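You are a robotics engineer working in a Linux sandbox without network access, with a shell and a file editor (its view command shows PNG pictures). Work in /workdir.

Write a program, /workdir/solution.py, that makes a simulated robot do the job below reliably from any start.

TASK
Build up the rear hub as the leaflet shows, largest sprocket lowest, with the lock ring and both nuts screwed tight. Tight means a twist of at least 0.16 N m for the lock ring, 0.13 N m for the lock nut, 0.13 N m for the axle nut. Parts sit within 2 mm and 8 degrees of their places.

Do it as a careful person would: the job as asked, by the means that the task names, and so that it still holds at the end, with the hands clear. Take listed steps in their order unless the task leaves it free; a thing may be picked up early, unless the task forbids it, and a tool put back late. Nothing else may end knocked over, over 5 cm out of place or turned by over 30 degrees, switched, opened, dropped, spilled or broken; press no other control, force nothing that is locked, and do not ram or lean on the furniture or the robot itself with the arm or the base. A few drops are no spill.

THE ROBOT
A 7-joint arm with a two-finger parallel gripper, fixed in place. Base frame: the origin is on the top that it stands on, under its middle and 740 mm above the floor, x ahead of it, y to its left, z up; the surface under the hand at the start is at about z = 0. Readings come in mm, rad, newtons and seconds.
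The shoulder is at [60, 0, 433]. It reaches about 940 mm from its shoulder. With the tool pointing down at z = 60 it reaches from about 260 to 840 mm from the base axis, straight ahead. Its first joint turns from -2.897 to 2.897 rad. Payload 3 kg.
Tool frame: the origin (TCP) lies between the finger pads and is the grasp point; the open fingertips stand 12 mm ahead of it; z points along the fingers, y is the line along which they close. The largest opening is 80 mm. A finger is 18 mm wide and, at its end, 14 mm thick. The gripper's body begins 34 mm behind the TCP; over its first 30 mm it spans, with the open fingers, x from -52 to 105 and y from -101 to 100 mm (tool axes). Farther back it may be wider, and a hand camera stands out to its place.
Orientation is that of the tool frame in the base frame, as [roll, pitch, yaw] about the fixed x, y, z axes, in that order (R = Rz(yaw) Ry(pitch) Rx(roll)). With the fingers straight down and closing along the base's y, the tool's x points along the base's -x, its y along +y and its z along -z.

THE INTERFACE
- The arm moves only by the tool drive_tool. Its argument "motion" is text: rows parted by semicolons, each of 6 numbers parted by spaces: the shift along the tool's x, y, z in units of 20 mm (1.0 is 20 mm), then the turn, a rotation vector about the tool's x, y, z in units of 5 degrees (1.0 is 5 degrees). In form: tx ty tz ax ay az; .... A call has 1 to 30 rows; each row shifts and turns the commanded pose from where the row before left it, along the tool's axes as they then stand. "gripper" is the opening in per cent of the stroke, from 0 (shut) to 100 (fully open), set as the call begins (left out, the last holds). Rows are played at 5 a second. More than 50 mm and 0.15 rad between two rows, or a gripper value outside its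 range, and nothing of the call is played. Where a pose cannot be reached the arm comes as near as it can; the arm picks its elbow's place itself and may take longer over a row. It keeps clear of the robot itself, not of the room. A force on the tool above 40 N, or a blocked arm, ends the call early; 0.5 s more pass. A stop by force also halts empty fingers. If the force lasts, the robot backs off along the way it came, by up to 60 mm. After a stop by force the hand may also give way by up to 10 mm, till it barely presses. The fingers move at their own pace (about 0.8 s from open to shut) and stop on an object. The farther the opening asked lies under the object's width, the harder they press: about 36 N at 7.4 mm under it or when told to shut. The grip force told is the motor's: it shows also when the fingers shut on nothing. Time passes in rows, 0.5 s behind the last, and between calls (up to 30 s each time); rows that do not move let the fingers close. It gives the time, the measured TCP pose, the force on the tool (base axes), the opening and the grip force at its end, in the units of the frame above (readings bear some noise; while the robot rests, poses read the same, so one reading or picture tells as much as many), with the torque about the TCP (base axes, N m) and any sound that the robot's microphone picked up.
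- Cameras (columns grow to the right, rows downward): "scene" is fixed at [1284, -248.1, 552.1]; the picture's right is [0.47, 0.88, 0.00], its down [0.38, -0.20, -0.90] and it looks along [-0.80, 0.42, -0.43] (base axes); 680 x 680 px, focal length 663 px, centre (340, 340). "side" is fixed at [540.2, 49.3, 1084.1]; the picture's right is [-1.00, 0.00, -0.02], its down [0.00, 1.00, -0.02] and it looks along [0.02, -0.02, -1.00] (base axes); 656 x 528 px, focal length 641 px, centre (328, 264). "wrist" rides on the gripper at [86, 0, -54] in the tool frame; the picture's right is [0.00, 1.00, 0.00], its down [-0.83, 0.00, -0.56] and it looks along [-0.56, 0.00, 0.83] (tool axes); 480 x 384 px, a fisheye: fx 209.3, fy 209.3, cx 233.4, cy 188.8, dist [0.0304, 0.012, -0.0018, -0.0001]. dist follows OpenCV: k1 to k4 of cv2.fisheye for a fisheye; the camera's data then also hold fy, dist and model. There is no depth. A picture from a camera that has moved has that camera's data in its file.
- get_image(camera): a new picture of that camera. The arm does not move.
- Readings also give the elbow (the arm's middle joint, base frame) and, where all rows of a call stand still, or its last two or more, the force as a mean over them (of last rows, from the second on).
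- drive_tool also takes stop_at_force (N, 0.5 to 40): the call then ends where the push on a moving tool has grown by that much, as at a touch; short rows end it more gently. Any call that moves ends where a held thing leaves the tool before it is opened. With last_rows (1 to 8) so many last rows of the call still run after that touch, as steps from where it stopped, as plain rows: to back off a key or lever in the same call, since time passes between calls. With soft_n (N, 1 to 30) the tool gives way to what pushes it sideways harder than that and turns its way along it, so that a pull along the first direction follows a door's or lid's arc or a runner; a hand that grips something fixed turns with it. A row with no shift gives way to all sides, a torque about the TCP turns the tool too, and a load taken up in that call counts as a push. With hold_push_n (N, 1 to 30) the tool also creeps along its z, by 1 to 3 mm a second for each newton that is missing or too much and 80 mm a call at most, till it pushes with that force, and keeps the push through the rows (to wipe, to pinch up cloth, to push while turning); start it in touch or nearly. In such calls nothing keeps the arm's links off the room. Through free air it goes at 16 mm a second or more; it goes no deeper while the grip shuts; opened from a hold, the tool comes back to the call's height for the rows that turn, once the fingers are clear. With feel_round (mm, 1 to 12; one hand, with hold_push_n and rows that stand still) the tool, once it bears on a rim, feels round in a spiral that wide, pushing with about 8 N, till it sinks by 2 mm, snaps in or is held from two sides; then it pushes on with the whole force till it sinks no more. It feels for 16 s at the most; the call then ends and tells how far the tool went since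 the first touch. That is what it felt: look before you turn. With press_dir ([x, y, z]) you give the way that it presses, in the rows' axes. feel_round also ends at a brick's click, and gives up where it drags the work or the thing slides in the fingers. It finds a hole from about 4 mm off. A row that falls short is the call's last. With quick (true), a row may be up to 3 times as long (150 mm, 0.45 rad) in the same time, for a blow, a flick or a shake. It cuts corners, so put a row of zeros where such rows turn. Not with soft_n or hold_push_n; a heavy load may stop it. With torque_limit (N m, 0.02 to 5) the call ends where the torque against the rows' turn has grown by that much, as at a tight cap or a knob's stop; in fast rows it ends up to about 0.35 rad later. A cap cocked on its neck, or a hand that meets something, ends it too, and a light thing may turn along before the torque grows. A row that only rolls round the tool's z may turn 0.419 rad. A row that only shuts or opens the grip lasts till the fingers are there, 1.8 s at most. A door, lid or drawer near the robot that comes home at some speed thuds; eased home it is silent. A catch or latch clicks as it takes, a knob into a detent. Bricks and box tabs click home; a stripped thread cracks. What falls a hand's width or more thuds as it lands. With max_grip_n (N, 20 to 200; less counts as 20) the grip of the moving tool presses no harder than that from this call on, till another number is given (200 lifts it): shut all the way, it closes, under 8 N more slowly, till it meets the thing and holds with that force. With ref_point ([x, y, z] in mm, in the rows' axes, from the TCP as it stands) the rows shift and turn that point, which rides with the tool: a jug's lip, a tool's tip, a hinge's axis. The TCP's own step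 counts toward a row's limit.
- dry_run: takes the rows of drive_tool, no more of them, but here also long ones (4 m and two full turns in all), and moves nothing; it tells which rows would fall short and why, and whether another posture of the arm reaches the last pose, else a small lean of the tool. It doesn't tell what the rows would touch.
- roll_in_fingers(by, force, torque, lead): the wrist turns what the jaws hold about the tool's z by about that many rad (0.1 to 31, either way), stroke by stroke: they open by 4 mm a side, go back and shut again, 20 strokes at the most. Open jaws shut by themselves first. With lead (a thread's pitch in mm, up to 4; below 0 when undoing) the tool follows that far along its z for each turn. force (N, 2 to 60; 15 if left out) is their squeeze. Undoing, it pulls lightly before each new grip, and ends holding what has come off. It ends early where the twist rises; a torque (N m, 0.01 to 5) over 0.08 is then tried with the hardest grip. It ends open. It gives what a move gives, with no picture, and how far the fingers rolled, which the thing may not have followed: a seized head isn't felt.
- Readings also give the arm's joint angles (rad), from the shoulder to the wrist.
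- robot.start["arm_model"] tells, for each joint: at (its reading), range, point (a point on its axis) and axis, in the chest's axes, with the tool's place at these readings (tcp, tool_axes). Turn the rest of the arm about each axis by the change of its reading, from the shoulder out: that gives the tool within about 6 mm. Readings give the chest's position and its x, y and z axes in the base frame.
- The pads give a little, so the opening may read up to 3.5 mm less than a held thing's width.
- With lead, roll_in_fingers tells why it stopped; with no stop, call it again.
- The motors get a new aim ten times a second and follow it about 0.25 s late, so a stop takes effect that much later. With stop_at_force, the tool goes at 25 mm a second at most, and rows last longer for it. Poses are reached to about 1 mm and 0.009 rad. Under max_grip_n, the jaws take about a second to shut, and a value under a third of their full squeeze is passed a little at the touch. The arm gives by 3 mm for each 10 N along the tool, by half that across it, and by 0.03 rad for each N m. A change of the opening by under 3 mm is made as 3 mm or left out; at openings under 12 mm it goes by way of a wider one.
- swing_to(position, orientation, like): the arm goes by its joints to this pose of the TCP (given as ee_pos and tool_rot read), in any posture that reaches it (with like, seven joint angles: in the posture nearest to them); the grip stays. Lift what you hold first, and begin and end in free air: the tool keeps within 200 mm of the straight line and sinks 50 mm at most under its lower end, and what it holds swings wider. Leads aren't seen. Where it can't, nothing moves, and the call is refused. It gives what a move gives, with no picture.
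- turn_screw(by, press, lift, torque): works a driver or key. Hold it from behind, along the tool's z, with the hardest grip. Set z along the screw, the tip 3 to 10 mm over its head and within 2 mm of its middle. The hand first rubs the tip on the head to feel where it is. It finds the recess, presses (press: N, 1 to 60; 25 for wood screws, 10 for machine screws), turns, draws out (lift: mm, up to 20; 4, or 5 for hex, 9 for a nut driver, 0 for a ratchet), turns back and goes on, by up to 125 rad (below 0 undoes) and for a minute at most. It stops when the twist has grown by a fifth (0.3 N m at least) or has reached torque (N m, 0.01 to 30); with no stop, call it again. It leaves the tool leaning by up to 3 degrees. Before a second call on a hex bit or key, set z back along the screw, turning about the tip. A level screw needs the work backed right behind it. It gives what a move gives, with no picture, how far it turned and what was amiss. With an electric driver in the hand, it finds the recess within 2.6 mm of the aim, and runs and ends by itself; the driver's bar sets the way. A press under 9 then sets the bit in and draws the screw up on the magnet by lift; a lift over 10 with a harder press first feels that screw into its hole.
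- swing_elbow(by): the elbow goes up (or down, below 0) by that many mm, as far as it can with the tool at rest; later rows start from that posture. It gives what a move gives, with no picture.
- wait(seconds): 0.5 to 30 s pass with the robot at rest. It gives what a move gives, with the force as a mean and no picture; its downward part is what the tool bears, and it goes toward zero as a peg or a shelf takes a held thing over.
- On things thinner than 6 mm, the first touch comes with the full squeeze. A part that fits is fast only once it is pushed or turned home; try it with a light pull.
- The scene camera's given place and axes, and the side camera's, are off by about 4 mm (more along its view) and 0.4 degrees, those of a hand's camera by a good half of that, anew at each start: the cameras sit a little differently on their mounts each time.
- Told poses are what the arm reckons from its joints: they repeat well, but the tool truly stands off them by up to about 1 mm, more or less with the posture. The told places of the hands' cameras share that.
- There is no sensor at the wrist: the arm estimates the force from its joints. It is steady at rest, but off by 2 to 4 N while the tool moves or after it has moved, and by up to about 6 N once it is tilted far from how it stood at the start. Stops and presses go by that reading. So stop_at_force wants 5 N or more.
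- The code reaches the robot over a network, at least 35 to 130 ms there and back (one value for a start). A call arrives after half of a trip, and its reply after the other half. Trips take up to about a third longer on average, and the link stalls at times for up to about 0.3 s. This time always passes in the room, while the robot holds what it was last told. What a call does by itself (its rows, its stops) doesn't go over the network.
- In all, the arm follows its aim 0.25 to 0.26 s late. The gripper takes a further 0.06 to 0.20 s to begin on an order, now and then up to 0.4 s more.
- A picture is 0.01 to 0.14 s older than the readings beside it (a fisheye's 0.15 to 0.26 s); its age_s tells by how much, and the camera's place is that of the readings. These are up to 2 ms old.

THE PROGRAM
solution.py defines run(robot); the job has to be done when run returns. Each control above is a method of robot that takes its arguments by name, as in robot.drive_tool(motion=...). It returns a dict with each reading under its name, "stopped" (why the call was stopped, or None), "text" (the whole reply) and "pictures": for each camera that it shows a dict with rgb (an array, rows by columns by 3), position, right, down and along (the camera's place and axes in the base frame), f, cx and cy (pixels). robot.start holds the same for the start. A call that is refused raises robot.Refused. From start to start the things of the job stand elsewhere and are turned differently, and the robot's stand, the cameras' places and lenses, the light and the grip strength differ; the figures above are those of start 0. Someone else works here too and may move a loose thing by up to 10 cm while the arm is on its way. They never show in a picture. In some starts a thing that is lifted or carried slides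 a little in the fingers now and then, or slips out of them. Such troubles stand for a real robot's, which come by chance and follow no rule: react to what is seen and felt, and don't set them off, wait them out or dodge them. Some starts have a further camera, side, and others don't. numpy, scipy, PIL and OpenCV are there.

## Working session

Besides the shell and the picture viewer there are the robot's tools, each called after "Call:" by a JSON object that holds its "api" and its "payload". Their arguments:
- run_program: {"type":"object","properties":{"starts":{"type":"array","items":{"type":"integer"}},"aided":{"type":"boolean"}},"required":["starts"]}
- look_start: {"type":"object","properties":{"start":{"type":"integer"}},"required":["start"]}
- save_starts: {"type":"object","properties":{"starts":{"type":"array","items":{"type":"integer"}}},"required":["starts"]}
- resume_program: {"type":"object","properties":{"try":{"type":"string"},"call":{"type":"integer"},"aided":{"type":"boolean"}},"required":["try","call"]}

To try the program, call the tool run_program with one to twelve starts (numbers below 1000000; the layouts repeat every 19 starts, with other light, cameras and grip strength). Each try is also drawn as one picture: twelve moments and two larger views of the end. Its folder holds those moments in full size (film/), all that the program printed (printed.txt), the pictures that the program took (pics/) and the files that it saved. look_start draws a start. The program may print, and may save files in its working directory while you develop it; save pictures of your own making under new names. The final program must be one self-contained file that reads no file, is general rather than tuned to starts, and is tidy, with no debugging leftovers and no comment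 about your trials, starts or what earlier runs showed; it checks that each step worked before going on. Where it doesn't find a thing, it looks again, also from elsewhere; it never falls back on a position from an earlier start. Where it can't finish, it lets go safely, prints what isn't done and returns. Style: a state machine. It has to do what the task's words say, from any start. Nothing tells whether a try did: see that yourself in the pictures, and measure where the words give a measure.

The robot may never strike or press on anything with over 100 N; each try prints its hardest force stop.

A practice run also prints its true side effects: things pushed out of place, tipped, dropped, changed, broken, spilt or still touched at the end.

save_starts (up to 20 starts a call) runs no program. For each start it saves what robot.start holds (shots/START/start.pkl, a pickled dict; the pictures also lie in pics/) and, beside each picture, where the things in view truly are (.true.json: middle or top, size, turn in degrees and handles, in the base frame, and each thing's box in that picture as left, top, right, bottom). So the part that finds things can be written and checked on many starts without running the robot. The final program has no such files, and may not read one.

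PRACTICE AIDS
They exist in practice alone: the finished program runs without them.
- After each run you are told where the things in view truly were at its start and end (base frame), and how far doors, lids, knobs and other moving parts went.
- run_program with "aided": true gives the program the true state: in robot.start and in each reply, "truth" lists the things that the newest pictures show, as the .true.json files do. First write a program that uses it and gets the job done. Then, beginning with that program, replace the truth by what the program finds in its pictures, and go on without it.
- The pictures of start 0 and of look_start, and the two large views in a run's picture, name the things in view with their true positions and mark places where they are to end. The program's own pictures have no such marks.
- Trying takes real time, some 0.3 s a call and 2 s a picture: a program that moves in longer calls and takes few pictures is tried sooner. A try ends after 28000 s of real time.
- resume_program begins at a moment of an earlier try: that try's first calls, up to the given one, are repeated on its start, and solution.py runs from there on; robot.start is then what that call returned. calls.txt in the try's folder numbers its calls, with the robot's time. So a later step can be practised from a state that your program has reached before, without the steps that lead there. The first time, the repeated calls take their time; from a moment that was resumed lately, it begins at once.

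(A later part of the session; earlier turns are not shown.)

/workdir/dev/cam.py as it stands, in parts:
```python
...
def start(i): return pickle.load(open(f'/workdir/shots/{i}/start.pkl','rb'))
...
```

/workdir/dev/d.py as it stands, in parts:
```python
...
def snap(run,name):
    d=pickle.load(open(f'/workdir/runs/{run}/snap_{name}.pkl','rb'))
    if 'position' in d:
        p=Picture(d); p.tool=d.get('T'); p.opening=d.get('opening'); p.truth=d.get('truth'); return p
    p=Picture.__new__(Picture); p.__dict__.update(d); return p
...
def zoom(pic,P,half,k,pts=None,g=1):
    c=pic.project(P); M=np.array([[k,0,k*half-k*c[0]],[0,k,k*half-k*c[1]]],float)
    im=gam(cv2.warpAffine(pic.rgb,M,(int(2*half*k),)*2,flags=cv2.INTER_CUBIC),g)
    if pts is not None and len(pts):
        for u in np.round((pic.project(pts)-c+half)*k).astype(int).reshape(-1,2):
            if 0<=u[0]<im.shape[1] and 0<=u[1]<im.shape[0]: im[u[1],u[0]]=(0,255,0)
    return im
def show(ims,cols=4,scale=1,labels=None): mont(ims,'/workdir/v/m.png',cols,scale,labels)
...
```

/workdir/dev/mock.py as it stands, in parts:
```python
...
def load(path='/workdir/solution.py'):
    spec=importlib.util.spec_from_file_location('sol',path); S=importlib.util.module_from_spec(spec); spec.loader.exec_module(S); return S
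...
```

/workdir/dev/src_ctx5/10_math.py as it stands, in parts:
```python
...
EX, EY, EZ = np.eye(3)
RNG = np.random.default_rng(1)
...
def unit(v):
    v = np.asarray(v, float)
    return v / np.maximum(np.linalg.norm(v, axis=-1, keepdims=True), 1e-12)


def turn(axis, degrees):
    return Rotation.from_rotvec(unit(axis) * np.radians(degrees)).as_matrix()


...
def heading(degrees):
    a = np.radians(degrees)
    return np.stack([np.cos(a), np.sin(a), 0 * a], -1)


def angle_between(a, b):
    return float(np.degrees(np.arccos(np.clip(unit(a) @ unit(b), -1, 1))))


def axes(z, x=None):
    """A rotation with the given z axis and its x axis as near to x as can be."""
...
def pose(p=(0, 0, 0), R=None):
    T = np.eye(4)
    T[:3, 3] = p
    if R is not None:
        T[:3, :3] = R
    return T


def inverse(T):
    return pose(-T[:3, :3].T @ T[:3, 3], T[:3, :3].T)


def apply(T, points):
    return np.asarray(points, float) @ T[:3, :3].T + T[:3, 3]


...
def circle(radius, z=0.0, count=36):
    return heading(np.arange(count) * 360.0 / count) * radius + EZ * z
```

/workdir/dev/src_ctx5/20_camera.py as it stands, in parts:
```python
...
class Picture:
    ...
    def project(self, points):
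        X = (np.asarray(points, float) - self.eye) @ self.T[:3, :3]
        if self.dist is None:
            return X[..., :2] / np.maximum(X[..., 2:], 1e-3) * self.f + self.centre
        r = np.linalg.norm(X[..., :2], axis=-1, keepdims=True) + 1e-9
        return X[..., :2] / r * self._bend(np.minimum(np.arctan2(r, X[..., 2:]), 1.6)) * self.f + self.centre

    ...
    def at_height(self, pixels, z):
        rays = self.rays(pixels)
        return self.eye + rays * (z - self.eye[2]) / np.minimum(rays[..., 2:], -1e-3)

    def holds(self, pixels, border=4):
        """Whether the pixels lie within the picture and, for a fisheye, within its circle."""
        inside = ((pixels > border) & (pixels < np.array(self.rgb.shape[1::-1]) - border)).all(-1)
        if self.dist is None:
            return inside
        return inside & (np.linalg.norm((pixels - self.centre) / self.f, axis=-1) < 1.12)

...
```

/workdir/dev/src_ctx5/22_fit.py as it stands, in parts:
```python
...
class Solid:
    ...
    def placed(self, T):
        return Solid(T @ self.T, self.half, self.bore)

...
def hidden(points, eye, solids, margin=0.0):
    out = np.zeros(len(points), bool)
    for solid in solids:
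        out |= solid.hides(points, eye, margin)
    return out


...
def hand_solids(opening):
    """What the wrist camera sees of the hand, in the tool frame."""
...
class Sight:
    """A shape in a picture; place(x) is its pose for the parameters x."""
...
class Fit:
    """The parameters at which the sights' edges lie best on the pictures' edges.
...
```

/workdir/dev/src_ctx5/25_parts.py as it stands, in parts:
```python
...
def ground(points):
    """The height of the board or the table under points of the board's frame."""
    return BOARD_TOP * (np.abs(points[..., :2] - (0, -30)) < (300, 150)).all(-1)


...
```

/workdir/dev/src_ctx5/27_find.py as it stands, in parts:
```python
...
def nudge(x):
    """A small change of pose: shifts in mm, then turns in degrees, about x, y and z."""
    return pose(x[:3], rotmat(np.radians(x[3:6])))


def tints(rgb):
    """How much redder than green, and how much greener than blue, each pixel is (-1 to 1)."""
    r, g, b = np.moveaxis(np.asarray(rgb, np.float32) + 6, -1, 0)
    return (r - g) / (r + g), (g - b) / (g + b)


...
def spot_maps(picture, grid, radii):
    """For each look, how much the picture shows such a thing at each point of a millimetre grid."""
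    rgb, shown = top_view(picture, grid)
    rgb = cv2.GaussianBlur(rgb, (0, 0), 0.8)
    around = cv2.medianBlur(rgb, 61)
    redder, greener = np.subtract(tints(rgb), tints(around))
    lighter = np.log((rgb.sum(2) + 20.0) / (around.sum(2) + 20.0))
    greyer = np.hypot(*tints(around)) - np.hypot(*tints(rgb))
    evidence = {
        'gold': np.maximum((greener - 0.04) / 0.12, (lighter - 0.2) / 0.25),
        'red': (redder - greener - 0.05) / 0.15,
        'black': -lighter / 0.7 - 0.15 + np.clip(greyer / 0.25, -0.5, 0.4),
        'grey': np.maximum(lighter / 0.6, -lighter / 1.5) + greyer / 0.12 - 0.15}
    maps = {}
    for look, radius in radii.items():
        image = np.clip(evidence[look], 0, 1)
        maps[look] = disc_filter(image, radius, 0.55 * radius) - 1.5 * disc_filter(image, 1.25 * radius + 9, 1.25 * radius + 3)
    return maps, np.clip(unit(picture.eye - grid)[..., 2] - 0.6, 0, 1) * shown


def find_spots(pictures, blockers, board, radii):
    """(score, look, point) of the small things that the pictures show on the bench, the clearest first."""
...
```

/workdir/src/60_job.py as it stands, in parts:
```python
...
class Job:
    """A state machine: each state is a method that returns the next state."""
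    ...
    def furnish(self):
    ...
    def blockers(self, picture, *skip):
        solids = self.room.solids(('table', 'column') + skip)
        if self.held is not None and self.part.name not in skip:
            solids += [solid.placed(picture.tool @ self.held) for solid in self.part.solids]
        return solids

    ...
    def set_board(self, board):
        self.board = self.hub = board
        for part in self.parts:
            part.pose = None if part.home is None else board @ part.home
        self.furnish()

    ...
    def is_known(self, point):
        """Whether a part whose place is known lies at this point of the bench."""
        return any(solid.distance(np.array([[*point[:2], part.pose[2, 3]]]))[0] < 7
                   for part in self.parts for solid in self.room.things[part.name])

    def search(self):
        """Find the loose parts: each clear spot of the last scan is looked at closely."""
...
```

```bash
cd /workdir && cat > dev/t47.py <<'E'
exec(open('/workdir/dev/t31.py').read().split("if __name__=='__main__':\n    ims")[0])
for r in ('022_start76','022_start78'):
    last=None
    for n in range(10,36):
        try: p=snap(r,n)
        except: break
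        t=[t for t in p.truth if t['name']=='spoke guard']
        if t and (list(t[0]['centre']),t[0]['tilt'])!=last: last=(list(t[0]['centre']),t[0]['tilt']); print(r,n,p.part,last,t[0]['yaw'])
DROPS=[]
for d in sorted(glob.glob('/workdir/runs/022_*')):
    for l in open(d+'/log.txt'):
        m=re.search(r"c(\d+) DROP (.*) (lift|route) from.*home \[(.*?)\] -> \['\[(.*?)\] t(\d+).*pics (\d+)",l)
        if m:
            p=np.array(m.group(5).split(),float); home=np.array(m.group(4).split(),float)
            if np.linalg.norm(p-home)>4: DROPS.append((os.path.basename(d),int(m.group(1)),m.group(2),p,int(m.group(6)),int(m.group(7))))
pickle.dump(DROPS,open('/workdir/v/drops.pkl','wb'))
ims=[];lab=[]
for r,c,name,p,t,n in DROPS:
    pics=[snap(r,n+i) for i in range(3)]; P=apply(pics[0].board,p)
    pic=min(pics,key=lambda q:np.linalg.norm(q.project(P)-q.centre))
    ims.append(zoom(pic,P,75,1.4,None,.7)); lab.append('%s %s t%d'%(r[9:],name[:8],min(t,180-t)))
show(ims,7,1,lab)
E
python dev/t47.py
```

```text
022_start76 10 spoke guard ([519.0, 75.0, 169.0], 0) 40.0
022_start76 11 spoke guard ([520.0, 75.0, 128.0], 0) 41.0
022_start76 32 spacer 1 ([520.0, 75.0, 135.0], 11) 43.0
022_start78 10 spoke guard ([519.0, 74.0, 169.0], 0) 60.0
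022_start78 11 spoke guard ([520.0, 75.0, 128.0], 0) 60.0
022_start78 32 spacer 1 ([520.0, 75.0, 135.0], 13) 61.0
```

View /workdir/v/m.png

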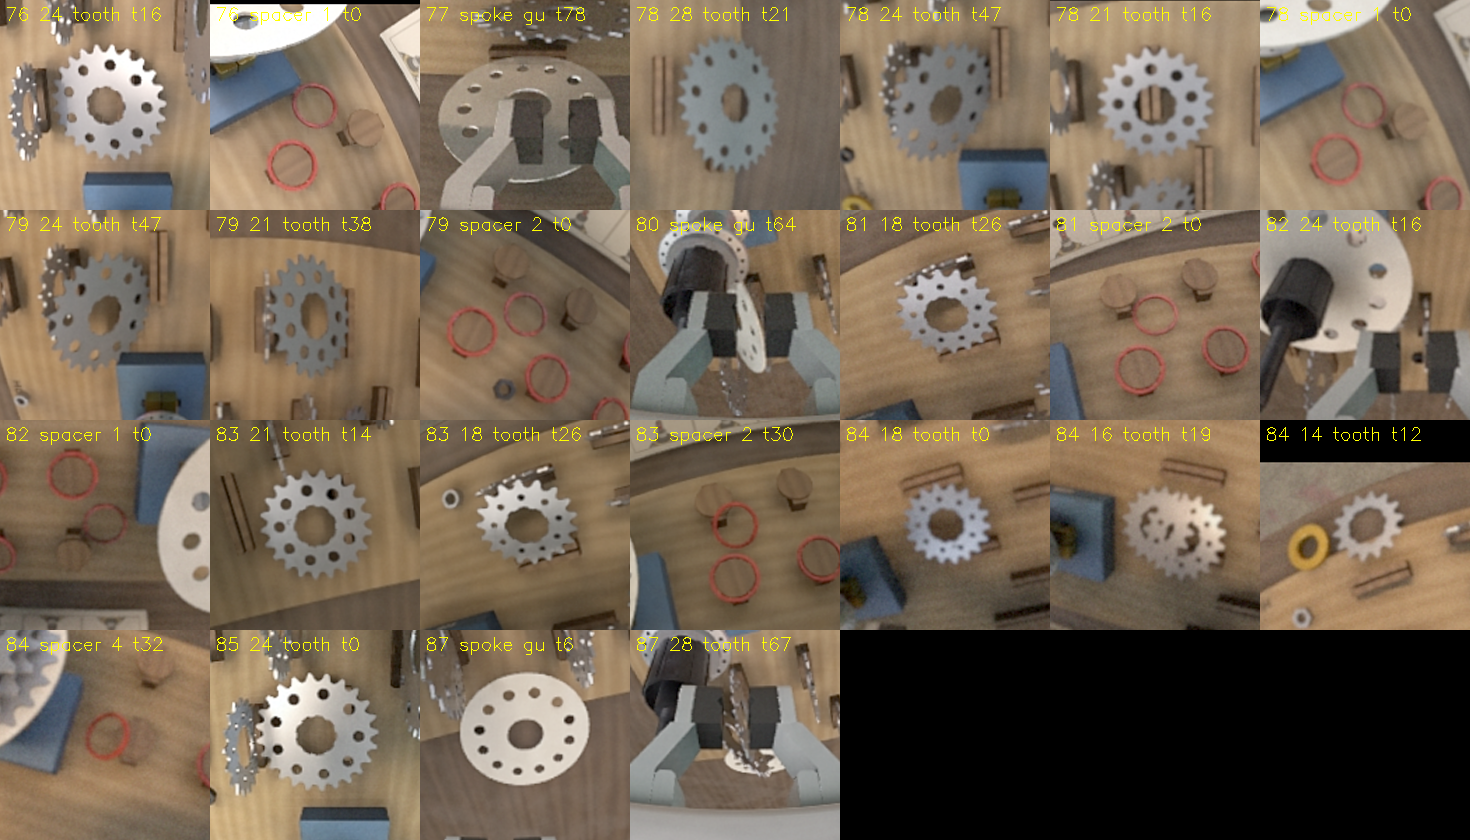

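```bash
cd /workdir && cat >> src/27_find.py <<'E'


class DiscFinder:
    """Looks for poses in which a disc's face is of one colour, and its bore and surroundings of another."""

    def __init__(self, part, pictures, blockers):
        self.part, self.pictures, self.images = part, pictures, []
        radii = (max(part.radius - 8, 19.2), 19.2, part.radius + 2.5, 13.5)
        self.points = np.vstack([circle(radius, 0, 14) @ turn(EZ, 13 * i).T for i, radius in enumerate(radii)])
        for picture, solids in zip(pictures, blockers):
            rgb = cv2.GaussianBlur(picture.rgb, (0, 0), 0.7)
            redder, greener = tints(rgb)
            rows, columns = np.mgrid[:rgb.shape[0]:2, :rgb.shape[1]:2]
            pixels = np.c_[columns.ravel(), rows.ravel()]
            shown = picture.holds(pixels) & ~hidden(picture.at_height(pixels, 30), picture.eye, solids, 1.0)
            shown = cv2.resize(shown.reshape(rows.shape).astype(np.float32), rgb.shape[1::-1])
            self.images.append(np.dstack([np.log(rgb.sum(2) + 20.0) / 0.3, redder / 0.045, greener / 0.06, shown]).astype(np.float32))

    def rate(self, centres, normals):
        x = unit(np.cross(normals, (0.6, 0.8, 0.0)))
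        points = centres[:, None] + self.points[:, :1] * x[:, None] + self.points[:, 1:2] * np.cross(normals, x)[:, None]
        total, weight = 0.0, 0.5
        for picture, image in zip(self.pictures, self.images):
            pixels = picture.project(points).astype(np.float32)
            samples = cv2.remap(image, pixels, None, cv2.INTER_LINEAR).reshape(len(points), 2, -1, 4)
            colours, shown = samples[..., :3], samples[..., 3]
            mean = (colours[:, 0] * shown[:, 0, :, None]).sum(1) / (shown[:, 0].sum(1)[:, None] + 1e-3)
            unlike = 1 - np.exp(-0.5 * ((colours - mean[:, None, None]) ** 2).sum(3))
            face, around = ((unlike * shown).sum(2) / (shown.sum(2) + 1e-3)).T
            share = shown.mean(2).prod(1) * np.abs((unit(picture.eye - centres) * normals).sum(1))
            total, weight = total + share * (around - face), weight + share
        return total / weight

    def search(self, centres, normals, count=5):
        """The best poses that these many guesses lead to."""
        scores = np.concatenate([self.rate(centres[i:i + 10000], normals[i:i + 10000]) for i in range(0, len(centres), 10000)])
        for keep, size in ((600, 7), (400, 5), (250, 4), (150, 3), (100, 2), (60, 1.5), (60, 1), (60, 0.7)):
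            best = np.argsort(-scores)[:keep]
            noise = RNG.normal(0, size, (2, keep, 6000 // keep, 3))
            noise[:, :, 0] = 0
            centres, normals = centres[best, None] + noise[0], unit(normals[best, None] + noise[1] / self.part.radius)
            scores = self.rate(centres.reshape(-1, 3), normals.reshape(-1, 3)).reshape(keep, -1)
            fittest = np.arange(keep), scores.argmax(1)
            centres, normals, scores = centres[fittest], normals[fittest], scores[fittest]
        poses = []
        for i in np.argsort(-scores):
            if all(np.linalg.norm(centres[i] - T[:3, 3]) > 6 or abs(normals[i] @ T[:3, 2]) < 0.98 for T in poses):
                poses.append(pose(centres[i], axes(normals[i] * np.sign(normals[i, 2]))))
        self.scores = scores
        return poses[:count]


def fallen_guesses(part, board, near, count=60000):
    """Centres and normals of poses in which a disc may have come to rest, most of them near a point."""
    tilts = np.radians(RNG.uniform(0, 1, count) ** 1.7 * 90)[:, None]
    normals = heading(RNG.uniform(0, 360, count)) * np.sin(tilts) + EZ * np.cos(tilts)
    centres = apply(inverse(board), near) + RNG.normal(0, 1, (count, 3)) * RNG.choice([35, 80, 200], (count, 1))
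    centres[:, 2] = ground(centres) + 1 + part.radius * np.sin(tilts[:, 0]) + 17 * RNG.uniform(0, 1, count) ** 2
    return apply(board, centres), normals
E
cat > dev/t48.py <<'E'
exec(open('/workdir/dev/t31.py').read().split("if __name__=='__main__':\n    ims")[0])
import time,multiprocessing as mp
def at_drop(r,c):
    f=[f for f in sorted(glob.glob(f'/workdir/runs/{r}/drop_*')) if int(f[-8:-4])<c][-1]
    s=pickle.load(open(f,'rb'))
    class R: start=cam.start(int(r.split('start')[1])%19)
    j=Job(R); by={p.name:p for p in j.parts}; a=j.arm
    j.set_board(s['board']); j.hub=s['hub']; j.part=by.get(s['part']); j.stack=[by[n] for n in s['stack']]
    for n,(T,ph) in s['parts'].items(): by[n].pose=T; by[n].phase=ph
    a.mount=s['mount']; a.aim=a.T=s['aim']; a.q=s['q']; j.last=j.part.pose; j.part.pose=None; j.furnish(); return j
DROPS=pickle.load(open('/workdir/v/drops.pkl','rb'))
def job(a):
    r,c,name,p,t,n=a; j=at_drop(r,c); part=j.part; pics=[snap(r,n+i) for i in range(3)]; t0=time.time()
    bl=[j.room.solids(('table','column','board'))+[s.placed(q.tool) for s in hand_solids(q.opening)] for q in pics]
    F=DiscFinder(part,pics,bl); poses=F.search(*fallen_guesses(part,j.board,j.last[:3,3])); t1=time.time()
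    P=apply(j.board,p); out=[]
    spins=np.arange(-3,4)*180/part.teeth if part.teeth else (-10,0,10)
    B=[j.blockers(q,part.name) for q in pics]
    for T in poses:
        fs=[]
        for s in spins:
            S=T@pose(R=turn(EZ,s)); f=Fit([Sight(q,part.shape,lambda x,S=S:S@nudge(x),b) for q,b in zip(pics,B)],(2.5,2.5,2.5,4,4,3),search=1000,most=300); fs.append((f.score,S@nudge(f.x),f))
        sc,U,f=max(fs,key=lambda x:x[0])
        out.append((sc,'[%.2f d%.0f>%.1f t%.0f s%.2f]'%(F.rate(T[None,:3,3],T[None,:3,2])[0],np.linalg.norm(T[:3,3]-P),np.linalg.norm(U[:3,3]-P),angle_between(U[:3,2],EZ),sc),U))
    return '%s %s t%d %.1fs %.1fs %s'%(r[9:],name[:5],min(t,180-t),t1-t0,time.time()-t1,' '.join(o[1] for o in out)),max(out,key=lambda o:o[0])[2]
if __name__=='__main__':
    A=[a for a in DROPS if 'spacer' not in a[2]]
    with mp.Pool(2) as p: R=p.map(job,A)
    for s,_ in R: print(s)
    pickle.dump({a[:2]:U for a,(_,U) in zip(A,R)},open('/workdir/v/drop_poses.pkl','wb'))
E
time OMP_NUM_THREADS=1 python dev/t48.py
```

```text
76 24 to t16 4.8s 1.5s [0.60 d1>0.6 t16 s0.76]
77 spoke t78 4.6s 2.9s [0.35 d391>391.2 t20 s0.19] [0.31 d391>389.6 t10 s0.20] [0.29 d338>337.5 t81 s0.11] [0.27 d341>341.1 t36 s0.12] [0.22 d177>181.9 t9 s0.08]
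78 28 to t21 4.6s 4.7s [0.64 d3>2.2 t20 s0.52] [0.57 d6>2.1 t20 s0.52] [0.56 d9>2.3 t20 s0.52]
78 24 to t47 4.8s 7.8s [0.53 d1>0.8 t47 s0.44] [0.46 d6>0.9 t47 s0.44] [0.44 d174>171.6 t14 s0.21] [0.42 d170>171.0 t13 s0.21] [0.42 d176>172.5 t15 s0.21]
78 21 to t16 4.6s 1.8s [0.74 d1>0.7 t14 s0.46]
79 24 to t47 4.5s 7.6s [0.56 d1>0.3 t46 s0.50] [0.44 d8>0.2 t46 s0.50] [0.41 d10>0.5 t46 s0.50] [0.37 d27>26.1 t60 s0.24] [0.34 d20>21.0 t42 s0.24]
79 21 to t38 4.6s 4.9s [0.66 d3>1.0 t37 s0.65] [0.57 d4>1.1 t37 s0.65] [0.55 d6>1.1 t37 s0.65] [0.48 d11>5.5 t28 s0.39]
80 spoke t64 4.0s 2.6s [0.29 d220>219.2 t53 s0.13] [0.25 d295>295.8 t11 s0.10] [0.24 d107>103.5 t17 s0.12] [0.23 d107>107.8 t11 s0.10] [0.22 d108>107.3 t6 s0.10]
81 18 to t26 4.1s 3.7s [0.62 d5>2.8 t25 s0.67] [0.61 d6>2.8 t25 s0.67] [0.61 d8>2.9 t25 s0.66]
82 24 to t16 3.7s 2.5s [0.61 d1>1.1 t16 s0.48] [0.60 d1>1.0 t16 s0.49]
83 21 to t14 3.7s 1.3s [0.69 d1>0.7 t13 s0.65]
83 18 to t26 4.3s 5.7s [0.56 d4>1.8 t26 s0.65] [0.53 d4>1.8 t26 s0.65] [0.51 d5>1.8 t26 s0.65] [0.51 d16>13.4 t44 s0.25] [0.50 d4>7.0 t35 s0.38]
84 18 to t0 5.2s 1.9s [0.69 d0>1.3 t1 s0.59]
84 16 to t19 4.8s 3.2s [0.50 d3>2.1 t19 s0.44] [0.48 d1>2.1 t18 s0.44]
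84 14 to t12 4.6s 4.8s [0.62 d15>12.8 t7 s0.49] [0.61 d15>15.4 t33 s0.42] [0.61 d9>5.9 t9 s0.60] [0.61 d2>1.4 t11 s0.65] [0.61 d10>10.5 t45 s0.53]
85 24 to t0 4.2s 1.5s [0.66 d3>0.5 t1 s0.80]
87 spoke t6 4.1s 3.4s [0.74 d1>0.4 t6 s0.83] [0.45 d3>0.5 t6 s0.83] [0.28 d19>18.1 t39 s0.20] [0.28 d457>454.7 t8 s0.11] [0.23 d31>28.8 t12 s0.21]
87 28 to t67 4.9s 6.5s [0.64 d156>160.1 t3 s0.20] [0.58 d162>162.2 t4 s0.22] [0.55 d151>156.0 t6 s0.17] [0.52 d146>145.7 t13 s0.16] [0.48 d157>158.6 t15 s0.20]
real	1m18.123s
user	2m21.470s
sys	0m6.233s
```

```bash
cd /workdir && grep -c wiggle runs/020_*/log.txt | tr '\n' ' '; python - <<'E'
import glob,re,collections
C=collections.defaultdict(list)
for f in glob.glob('/workdir/runs/02[02]_*/log.txt')+glob.glob('/workdir/runs/013_*/log.txt'):
    st=None;n=0
    for l in open(f):
        m=re.search(r'== (\w+) (.*) real',l)
        if m:
            if st and st[0].startswith('thread'): C[st[1][:8] if 'spacer' not in st[1] else 'spacer'].append(n)
            st=m.groups(); n=0
        n+='wiggle' in l
for k,v in C.items(): print(k,sorted(collections.Counter(v).items()))
E
cat > dev/t49.py <<'E'
exec(open('/workdir/dev/t48.py').read().split("def job(a)")[0])
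for r,c,name,p,t,n in DROPS:
    if 'spacer' not in name: continue
    j=at_drop(r,c); pics=[snap(r,n+2)]
    bl=[j.room.things['board'][1:]+j.room.solids(('table','board'))+[s.placed(q.tool) for s in hand_solids(q.opening)] for q in pics]
    S=[s for s in find_spots(pics,bl,j.board,{'red':20}) if not j.is_known(s[2])]
    print(r,p,t,[(round(float(s),2),int(np.linalg.norm((q-apply(j.board,p))[:2]))) for s,l,q in S[:4]])
E
python dev/t49.py; sed -i 's/disc_filter(image, radius, 0.55 \* radius)/disc_filter(image, radius, (0.8 if look == '"'red'"' else 0.55) * radius)/' src/27_find.py; python dev/t49.py
```

```text
runs/020_start57/log.txt:2 runs/020_start58/log.txt:0 runs/020_start61/log.txt:13 runs/020_start63/log.txt:0 runs/020_start64/log.txt:0 runs/020_start65/log.txt:1 runs/020_start68/log.txt:1 runs/020_start70/log.txt:0 runs/020_start71/log.txt:36 runs/020_start72/log.txt:1 runs/020_start74/log.txt:0 runs/020_start75/log.txt:0 spoke gu [(0, 23), (1, 2)]
28 tooth [(0, 15), (1, 5), (2, 2)]
spacer [(0, 83), (1, 2), (7, 3)]
24 tooth [(0, 10), (1, 6), (4, 1), (5, 1), (6, 1)]
21 tooth [(0, 11), (1, 5), (3, 2), (7, 5)]
18 tooth [(0, 19), (1, 1), (7, 1)]
16 tooth [(0, 23), (1, 2), (7, 5)]
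14 tooth [(0, 6), (1, 2), (3, 1)]
12 tooth [(0, 7), (1, 2)]
022_start76 [73. 53. 11.] 0 [(0.39, 2)]
022_start78 [80. 54. 11.] 0 [(0.32, 2)]
022_start79 [145.  47.  11.] 0 [(0.31, 0)]
022_start81 [138.  53.  11.] 0 [(0.35, 0)]
022_start82 [80. 55. 11.] 0 [(0.32, 2)]
022_start83 [123.  52.  21.] 30 [(0.37, 8)]
022_start84 [86.  1. 21.] 32 [(0.36, 2)]
022_start76 [73. 53. 11.] 0 [(0.74, 2)]
022_start78 [80. 54. 11.] 0 [(0.6, 2)]
022_start79 [145.  47.  11.] 0 [(0.63, 1)]
022_start81 [138.  53.  11.] 0 [(0.67, 1)]
022_start82 [80. 55. 11.] 0 [(0.61, 2)]
022_start83 [123.  52.  21.] 30 [(0.56, 6)]
022_start84 [86.  1. 21.] 32 [(0.51, 2)]
```

```bash
cd /workdir && python - <<'E'
import glob,re,collections
for f in sorted(glob.glob('/workdir/runs/02[02]_*/log.txt')):
    st=None;buf=[]
    for l in open(f):
        m=re.search(r'== (\w+) (.*) real',l)
        if m:
            n=sum('wiggle' in x for x in buf)
            if st and st[0].startswith('thread') and n>=3 and 'start86' not in f and not ('start71' in f and '16' in st[1]):
                print(f[14:25],st[1],n,[re.search(r'TRUE-guess (.*?) z \d+ (yaw.*?) tilt',x).groups() for x in buf if 'TRUE' in x][-1:],[re.search(r'\[(.*?)\]',x).group(1).split()[2] for x in buf if '->' in x],[x[20:60] for x in buf if 'TROUBLE' in x])
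            st=m.groups(); buf=[]
        buf.append(l)
E
```

```text
020_start61 18 tooth sprocket 7 [('[-0.4  -0.32 -1.67]', 'yaw 173 (guess 173.2)')] ['161.2', '154.65', '154.45', '154.45', '154.55', '154.64', '154.55', '154.54'] []
020_start61 14 tooth sprocket 3 [('[-0.72 -0.67 -2.11]', 'yaw 174 (guess 174.4)')] ['156.77', '156.78', '156.88', '156.58'] []
```

```bash
cd /workdir && wc -l src/*.py dev/log.py && cat src/10_math.py src/20_camera.py src/22_fit.py
```

```text
    91 src/10_math.py
    88 src/20_camera.py
   217 src/22_fit.py
   120 src/25_parts.py
   158 src/27_find.py
   238 src/30_arm.py
   196 src/40_motion.py
    76 src/50_grips.py
   861 src/60_job.py
    94 dev/log.py
  2139 total
import functools
import itertools

import cv2
import numpy as np
from scipy import ndimage, optimize
from scipy.spatial.transform import Rotation

EX, EY, EZ = np.eye(3)
RNG = np.random.default_rng(1)


class Trouble(Exception):
    """A step did not work; the state machine decides what follows."""


# ---------------------------------------------------------------- geometry

def unit(v):
    v = np.asarray(v, float)
    return v / np.maximum(np.linalg.norm(v, axis=-1, keepdims=True), 1e-12)


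def turn(axis, degrees):
    return Rotation.from_rotvec(unit(axis) * np.radians(degrees)).as_matrix()


def rotvec(R):
    return Rotation.from_matrix(R).as_rotvec()


def rotmat(v):
    return Rotation.from_rotvec(v).as_matrix()


DOWN = np.diag([-1.0, 1.0, -1.0])


def heading(degrees):
    a = np.radians(degrees)
    return np.stack([np.cos(a), np.sin(a), 0 * a], -1)


def angle_between(a, b):
    return float(np.degrees(np.arccos(np.clip(unit(a) @ unit(b), -1, 1))))


def axes(z, x=None):
    """A rotation with the given z axis and its x axis as near to x as can be."""
    z = unit(z)
    if x is None:
        x = EX if abs(z[0]) < 0.9 else EY
    x = unit(x - z * (z @ x))
    return np.column_stack([x, np.cross(z, x), z])


def pose(p=(0, 0, 0), R=None):
    T = np.eye(4)
    T[:3, 3] = p
    if R is not None:
        T[:3, :3] = R
    return T


def inverse(T):
    return pose(-T[:3, :3].T @ T[:3, 3], T[:3, :3].T)


def apply(T, points):
    return np.asarray(points, float) @ T[:3, :3].T + T[:3, 3]


def shifted(T, by):
    return pose(T[:3, 3] + by, T[:3, :3])


def between(A, B, share):
    """The pose that lies this share of the way from A to B."""
    spin = rotvec(A[:3, :3].T @ B[:3, :3])
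    return pose(A[:3, 3] + share * (B[:3, 3] - A[:3, 3]), A[:3, :3] @ rotmat(spin * share))


def gap(A, B):
    """Distance (mm) and angle (rad) between two poses."""
    return (float(np.linalg.norm(A[:3, 3] - B[:3, 3])),
            float(np.linalg.norm(rotvec(A[:3, :3].T @ B[:3, :3]))))


def circle(radius, z=0.0, count=36):
    return heading(np.arange(count) * 360.0 / count) * radius + EZ * z



# ---------------------------------------------------------------- pictures

OPPONENTS = np.array([[0.33, 0.5, -0.25], [0.33, 0, 0.5], [0.33, -0.5, -0.25]], np.float32)


def camera_pose(data):
    u, _, vt = np.linalg.svd(np.column_stack([data['right'], data['down'], data['along']]))
    return pose(data['position'], u @ vt)


class Picture:
    """A camera picture with its lens and its pose in the base frame."""

    def __init__(self, data, T=None):
        self.rgb = np.asarray(data['rgb'], np.uint8)
        self.T = camera_pose(data) if T is None else T
        self.f = np.array([data['f'], data.get('fy') or data['f']], float)
        self.centre = np.array([data['cx'], data['cy']], float)
        self.dist = list(data['dist']) if data.get('model') == 'fisheye' else None
        self.tool = None

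    @property
    def eye(self):
        return self.T[:3, 3]

    def _bend(self, angle):
        return angle * np.polyval(self.dist[::-1] + [1], angle ** 2)

    def project(self, points):
        X = (np.asarray(points, float) - self.eye) @ self.T[:3, :3]
        if self.dist is None:
            return X[..., :2] / np.maximum(X[..., 2:], 1e-3) * self.f + self.centre
        r = np.linalg.norm(X[..., :2], axis=-1, keepdims=True) + 1e-9
        return X[..., :2] / r * self._bend(np.minimum(np.arctan2(r, X[..., 2:]), 1.6)) * self.f + self.centre

    def rays(self, pixels):
        xy = (np.asarray(pixels, float) - self.centre) / self.f
        r = np.linalg.norm(xy, axis=-1, keepdims=True) + 1e-9
        if self.dist is None:
            angle = np.arctan(r)
        else:
            table = np.linspace(0, 1.6, 400)
            angle = np.interp(r, self._bend(table), table)
        return np.concatenate([xy / r * np.sin(angle), np.cos(angle)], -1) @ self.T[:3, :3].T

    def at_height(self, pixels, z):
        rays = self.rays(pixels)
        return self.eye + rays * (z - self.eye[2]) / np.minimum(rays[..., 2:], -1e-3)

    def holds(self, pixels, border=4):
        """Whether the pixels lie within the picture and, for a fisheye, within its circle."""
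        inside = ((pixels > border) & (pixels < np.array(self.rgb.shape[1::-1]) - border)).all(-1)
        if self.dist is None:
            return inside
        return inside & (np.linalg.norm((pixels - self.centre) / self.f, axis=-1) < 1.12)

    def sample(self, image, pixels):
        maps = np.asarray(pixels, np.float32)
        return cv2.remap(image, maps[..., 0], maps[..., 1], cv2.INTER_CUBIC, borderMode=cv2.BORDER_REPLICATE)

    def gradients(self):
        """Colour gradients along the columns and rows, in units of the picture's grain."""
        image = cv2.GaussianBlur(self.rgb.astype(np.float32), (0, 0), 0.7) @ OPPONENTS
        both = [cv2.Scharr(image, -1, 1, 0), cv2.Scharr(image, -1, 0, 1)]
        lit = self.rgb.max(2) > 12
        grain = np.percentile(np.hypot(*both)[lit], 35, axis=0) if lit.any() else np.ones(3)
        return [g / np.maximum(grain, 0.35 * grain[0] + 1e-3).astype(np.float32) for g in both]

    def edges_across(self, pixels, normals, reach):
        """Offsets and strengths (0 to 1) of the clearest edges along each normal."""
        keep = 3 + reach // 3
        if not len(pixels):
            return np.zeros((0, keep)), np.zeros((0, keep))
        steps = np.arange(-reach - 0.5, reach + 0.6, 0.5)
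        line = pixels[:, None] + normals[:, None] * steps[:, None]
        gx, gy = (self.sample(g, line) for g in self.gradients)
        nx, ny = normals[:, 0, None, None], normals[:, 1, None, None]
        across, along = ((gx * nx + gy * ny) ** 2).sum(2), ((gy * nx - gx * ny) ** 2).sum(2)
        size = np.sqrt(across)
        before, middle, after = size[:, :-2], size[:, 1:-1], size[:, 2:]
        peak = (middle > before) & (middle >= after)
        offsets = steps[1:-1] + 0.25 * (before - after) / np.minimum(before - 2 * middle + after, -1e-6) * peak
        strength = (across / (across + 4 * along + 14))[:, 1:-1] * peak
        best = np.argsort(-strength, 1)[:, :keep]
        return np.take_along_axis(offsets, best, 1), np.take_along_axis(strength, best, 1)


# ---------------------------------------------------------------- shapes and their edges in pictures

class Solid:
    """A box (three half sizes) or a tube (radius, half height and bore)."""

    def __init__(self, T, half, bore=0.0):
        self.T, self.half, self.bore = T, np.array(half, float), bore
        self.back = inverse(T)

    def placed(self, T):
        return Solid(T @ self.T, self.half, self.bore)

    def distance(self, points):
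        local = np.abs(points @ self.back[:3, :3].T.astype(points.dtype) + self.back[:3, 3].astype(points.dtype))
        if len(self.half) == 2:
            local = np.column_stack([np.hypot(local[:, 0], local[:, 1]), local[:, 2]])
        out = local - self.half.astype(points.dtype)
        outside = np.maximum(out, 0)
        return np.sqrt(np.einsum('ij,ij->i', outside, outside)) + np.minimum(out.max(1), 0)

    def hides(self, points, eye, margin=0.0):
        """Whether the solid, grown by the margin, lies between each point and the eye."""
        a = apply(self.back, points)
        d = apply(self.back, eye) - a + 1e-9
        half = self.half + margin
        slabs = slice(2, 3) if len(half) == 2 else slice(0, 3)
        size = half[-1] if len(half) == 2 else half
        t = np.stack([(-size - a[:, slabs]) / d[:, slabs], (size - a[:, slabs]) / d[:, slabs]])
        low, high = np.maximum(t.min(0).max(1), 0), np.minimum(t.max(0).min(1), 1)
        if len(half) == 3:
            return low < high
        a, d = a[:, :2], d[:, :2]
        nearest = np.clip(-(a * d).sum(1) / (d * d).sum(1), low, high)
        radius = [np.linalg.norm(a + d * s[:, None], axis=1) for s in (nearest, low, high)]
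        return (low < high) & (radius[0] < half[0]) & (np.maximum(radius[1], radius[2]) > self.bore - margin)


def tube(radius, low, high, bore=0.0):
    return Solid(pose((0, 0, (low + high) / 2)), (radius, (high - low) / 2), bore)


def box(low, high):
    return Solid(pose(np.add(low, high) / 2), np.subtract(high, low) / 2)


def hidden(points, eye, solids, margin=0.0):
    out = np.zeros(len(points), bool)
    for solid in solids:
        out |= solid.hides(points, eye, margin)
    return out


class Shape:
    """The sharp edges and round walls of a thing, and the solids that fill it."""
    SPACING = 0.7

    def __init__(self, *solids):
        self.solids = list(solids)
        self.sharp = np.zeros((0, 4, 3))
        self.walls = []

    def _add(self, points, along, face, other_face):
        self.sharp = np.concatenate([self.sharp, np.stack(np.broadcast_arrays(points, along, face, other_face), 1)])

    def lathe(self, *profile):
        """A turned surface: (radius, height) points, with the material to the left of the way."""
        profile = np.array(profile, float)
        normals = unit(np.diff(profile, axis=0) @ [[0, -1], [1, 0]])
        for (r, z), before, after in zip(profile[1:], normals, normals[1:]):
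            out = circle(1, 0, int(2 * np.pi * r / self.SPACING))
            self._add(out * r + EZ * z, np.cross(EZ, out), out * before[0] + EZ * before[1], out * after[0] + EZ * after[1])
        self.walls += [(a, b, n) for a, b, n in zip(profile, profile[1:], normals) if n[0] > 0.5]
        return self

    def prism(self, outline, low, high, corners=False):
        """Upright walls on an outline, which runs anticlockwise round the material."""
        start = np.c_[np.asarray(outline, float)[:, :2], np.zeros(len(outline))]
        step = np.roll(start, -1, 0) - start
        length = np.linalg.norm(step, axis=1)
        ends = np.cumsum(length)
        s = np.arange(self.SPACING / 2, ends[-1], self.SPACING)
        i = np.searchsorted(ends, s)
        along = unit(step)
        out = np.cross(along, EZ)
        points = start[i] + along[i] * (s - ends[i] + length[i])[:, None]
        self._add(points + EZ * high, along[i], out[i], EZ)
        self._add(points + EZ * low, along[i], out[i], -EZ)
        if corners:
            heights = np.arange(low + self.SPACING, high, self.SPACING)[:, None] * EZ
            for corner, face, other_face in zip(start, out, np.roll(out, 1, 0)):
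                self._add(corner + heights, EZ, face, other_face)
        return self

    def holes(self, count, ring, radius, low, high, first=0.0):
        for centre in circle(ring, 0, count) @ turn(EZ, first).T:
            self.prism(centre + circle(radius, 0, 24)[::-1], low, high)
        return self

    def edges(self, eye):
        """Points and directions of the edges that face the eye, and which of them are outlines."""
        points, along = self.sharp[:, 0], self.sharp[:, 1]
        facing = (np.einsum('nfk,nk->nf', self.sharp[:, 2:], eye - points) > 0).sum(1)
        parts = [(points[facing > 0], along[facing > 0], facing[facing > 0] == 1)]
        far, bearing = np.hypot(*eye[:2]) + 1e-9, np.degrees(np.arctan2(eye[1], eye[0]))
        for a, b, n in self.walls:
            cosine = (n[0] * a[0] - n[1] * (eye[2] - a[1])) / (n[0] * far)
            share = np.arange(self.SPACING, np.linalg.norm(b - a), self.SPACING)[:, None] / np.linalg.norm(b - a)
            for side in (-1, 1) if abs(cosine) < 1 else ():
                out = heading(bearing + side * np.degrees(np.arccos(cosine)))
                p, q = out * a[0] + EZ * a[1], out * b[0] + EZ * b[1]
                parts.append((p + share * (q - p), np.tile(unit(q - p), (len(share), 1)), np.ones(len(share), bool)))
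        points, along, outline = (np.concatenate(column) for column in zip(*parts))
        seen = ~hidden(points, eye, self.solids, -0.4)
        return points[seen], along[seen], outline[seen]


def hand_solids(opening):
    """What the wrist camera sees of the hand, in the tool frame."""
    solids = [box((-24, -104, -80), (24, 104, -33))]
    for side in (-1, 1):
        for x, y0, y1, z0, z1 in ((9.5, 0, 15, -6, 12.5), (11, 3, 21, -14, -4), (11, 8, 28, -34, -12)):
            y = sorted((side * (opening / 2 + y0), side * (opening / 2 + y1)))
            solids.append(box((-x, y[0], z0), (x, y[1], z1)))
    return solids


class Sight:
    """A shape in a picture; place(x) is its pose for the parameters x."""

    def __init__(self, picture, shape, place, blockers=()):
        self.picture, self.shape, self.place = picture, shape, place
        self.blockers = list(blockers)
        if picture.tool is not None:
            self.blockers += [solid.placed(picture.tool) for solid in hand_solids(picture.opening)]

    def samples(self, x, most):
        """Visible edge points (shape frame), their pixels and the edges' normals there."""
        T, picture = self.place(x), self.picture
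        points, along, outline = self.shape.edges(apply(np.linalg.inv(T), picture.eye))
        world = apply(T, points)
        pixels = picture.project(world)
        along = picture.project(apply(T, points + along * Shape.SPACING)) - pixels
        length = np.linalg.norm(along, axis=1) * picture.holds(pixels)
        pitch = max(1.5, length.sum() / most)
        keep = np.flatnonzero(np.diff(np.cumsum(length) // pitch, prepend=0) > 0)
        keep = keep[~hidden(world[keep], picture.eye, self.blockers, 0.8)]
        return points[keep], pixels[keep], unit(along[keep]) @ [[0, 1], [-1, 0]], outline[keep]

    def measure(self, x, spread, reach, most):
        """How each edge point moves with the parameters, and the edges found across it."""
        points, pixels, normals, outline = self.samples(x, most)
        moves = [self.picture.project(apply(self.place(x + 0.01 * step), points)) - pixels for step in np.diag(spread)]
        slope = np.einsum('pnk,nk->np', moves, normals) / 0.01
        offsets, strength = self.picture.edges_across(pixels, normals, reach)
        return slope, offsets, strength, np.where(outline, 1.0, 0.6)


class Fit:
    """The parameters at which the sights' edges lie best on the pictures' edges.

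    x are the parameters, error their uncertainty, score the share of the edges that was found and
    support the number of edge points that was found."""

    def __init__(self, sights, spread, x=None, search=1500, rounds=3, most=700):
        self.sights, self.spread, self.most = sights, np.array(spread, float), most
        self.prior = np.zeros(len(spread)) if x is None else np.array(x, float)
        self.x = self.prior.copy()
        self.score, self.support, self.error = 0.0, 0.0, self.spread
        if search:
            self._search(search)
        for width in (1.3, 0.9, 0.7, 0.7)[-rounds - 1:]:
            found = self._measure(4)
            if len(found[0]) < 8:
                return
            self.x = self.x + self._climb(found, np.zeros(len(spread)), [width] * 4) * self.spread
        slope, offsets, strength, weight = self._measure(3)
        near = (strength * np.exp(-0.5 * (offsets / 0.7) ** 2)).max(1) * weight
        self.support, self.score = near.sum(), near.sum() / max(weight.sum(), 8)
        self.error = self.spread * np.sqrt(np.diag(np.linalg.inv(self._normal_matrix(slope, near))))

    def _measure(self, reach):
        found = [sight.measure(self.x, self.spread, reach, self.most) for sight in self.sights]
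        return [np.concatenate(column) for column in zip(*found)]

    def _normal_matrix(self, slope, weight):
        return slope.T @ (slope * weight[:, None]) + np.eye(len(self.x))

    def _climb(self, found, step, widths):
        slope, offsets, strength, weight = found
        rows = np.arange(len(slope))
        for width in widths:
            near = strength * np.exp(-0.5 * ((offsets - (slope @ step)[:, None]) / width) ** 2)
            best = near.argmax(1)
            w = near[rows, best] * weight
            pull = slope.T @ (w * offsets[rows, best]) - (self.x - self.prior) / self.spread
            step = np.linalg.solve(self._normal_matrix(slope, w), pull)
        return step

    def _search(self, count):
        slope = self._measure(2)[0]
        if len(slope) < 8:
            return
        swing = np.percentile(np.linalg.norm(slope, axis=1), 80)
        found = self._measure(int(np.clip(2.5 * swing + 2, 4, 24)))
        slope, offsets, strength, weight = (column[::1 + len(slope) // 300] for column in found)

        def merit(steps, width):
            misses = (offsets - (steps @ slope.T)[..., None]).astype(np.float32) / width
            return (strength * np.maximum(1 - misses * misses / 4, 0)).max(2) @ weight / weight.sum() - 0.004 * (steps ** 2).sum(1)

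        steps = RNG.normal(0, 1, (count, len(self.x))) * RNG.uniform(0, 1, (count, 1)) ** 0.3
        width = float(np.clip(swing / 4, 0.9, 1.8))
        steps = steps[np.argsort(-merit(steps, width))[:12]]
        steps = np.array([self._climb(found, step, np.linspace(width, 0.8, 6)) for step in steps])
        self.x = self.x + steps[np.argmax(merit(steps, 0.7))] * self.spread
```

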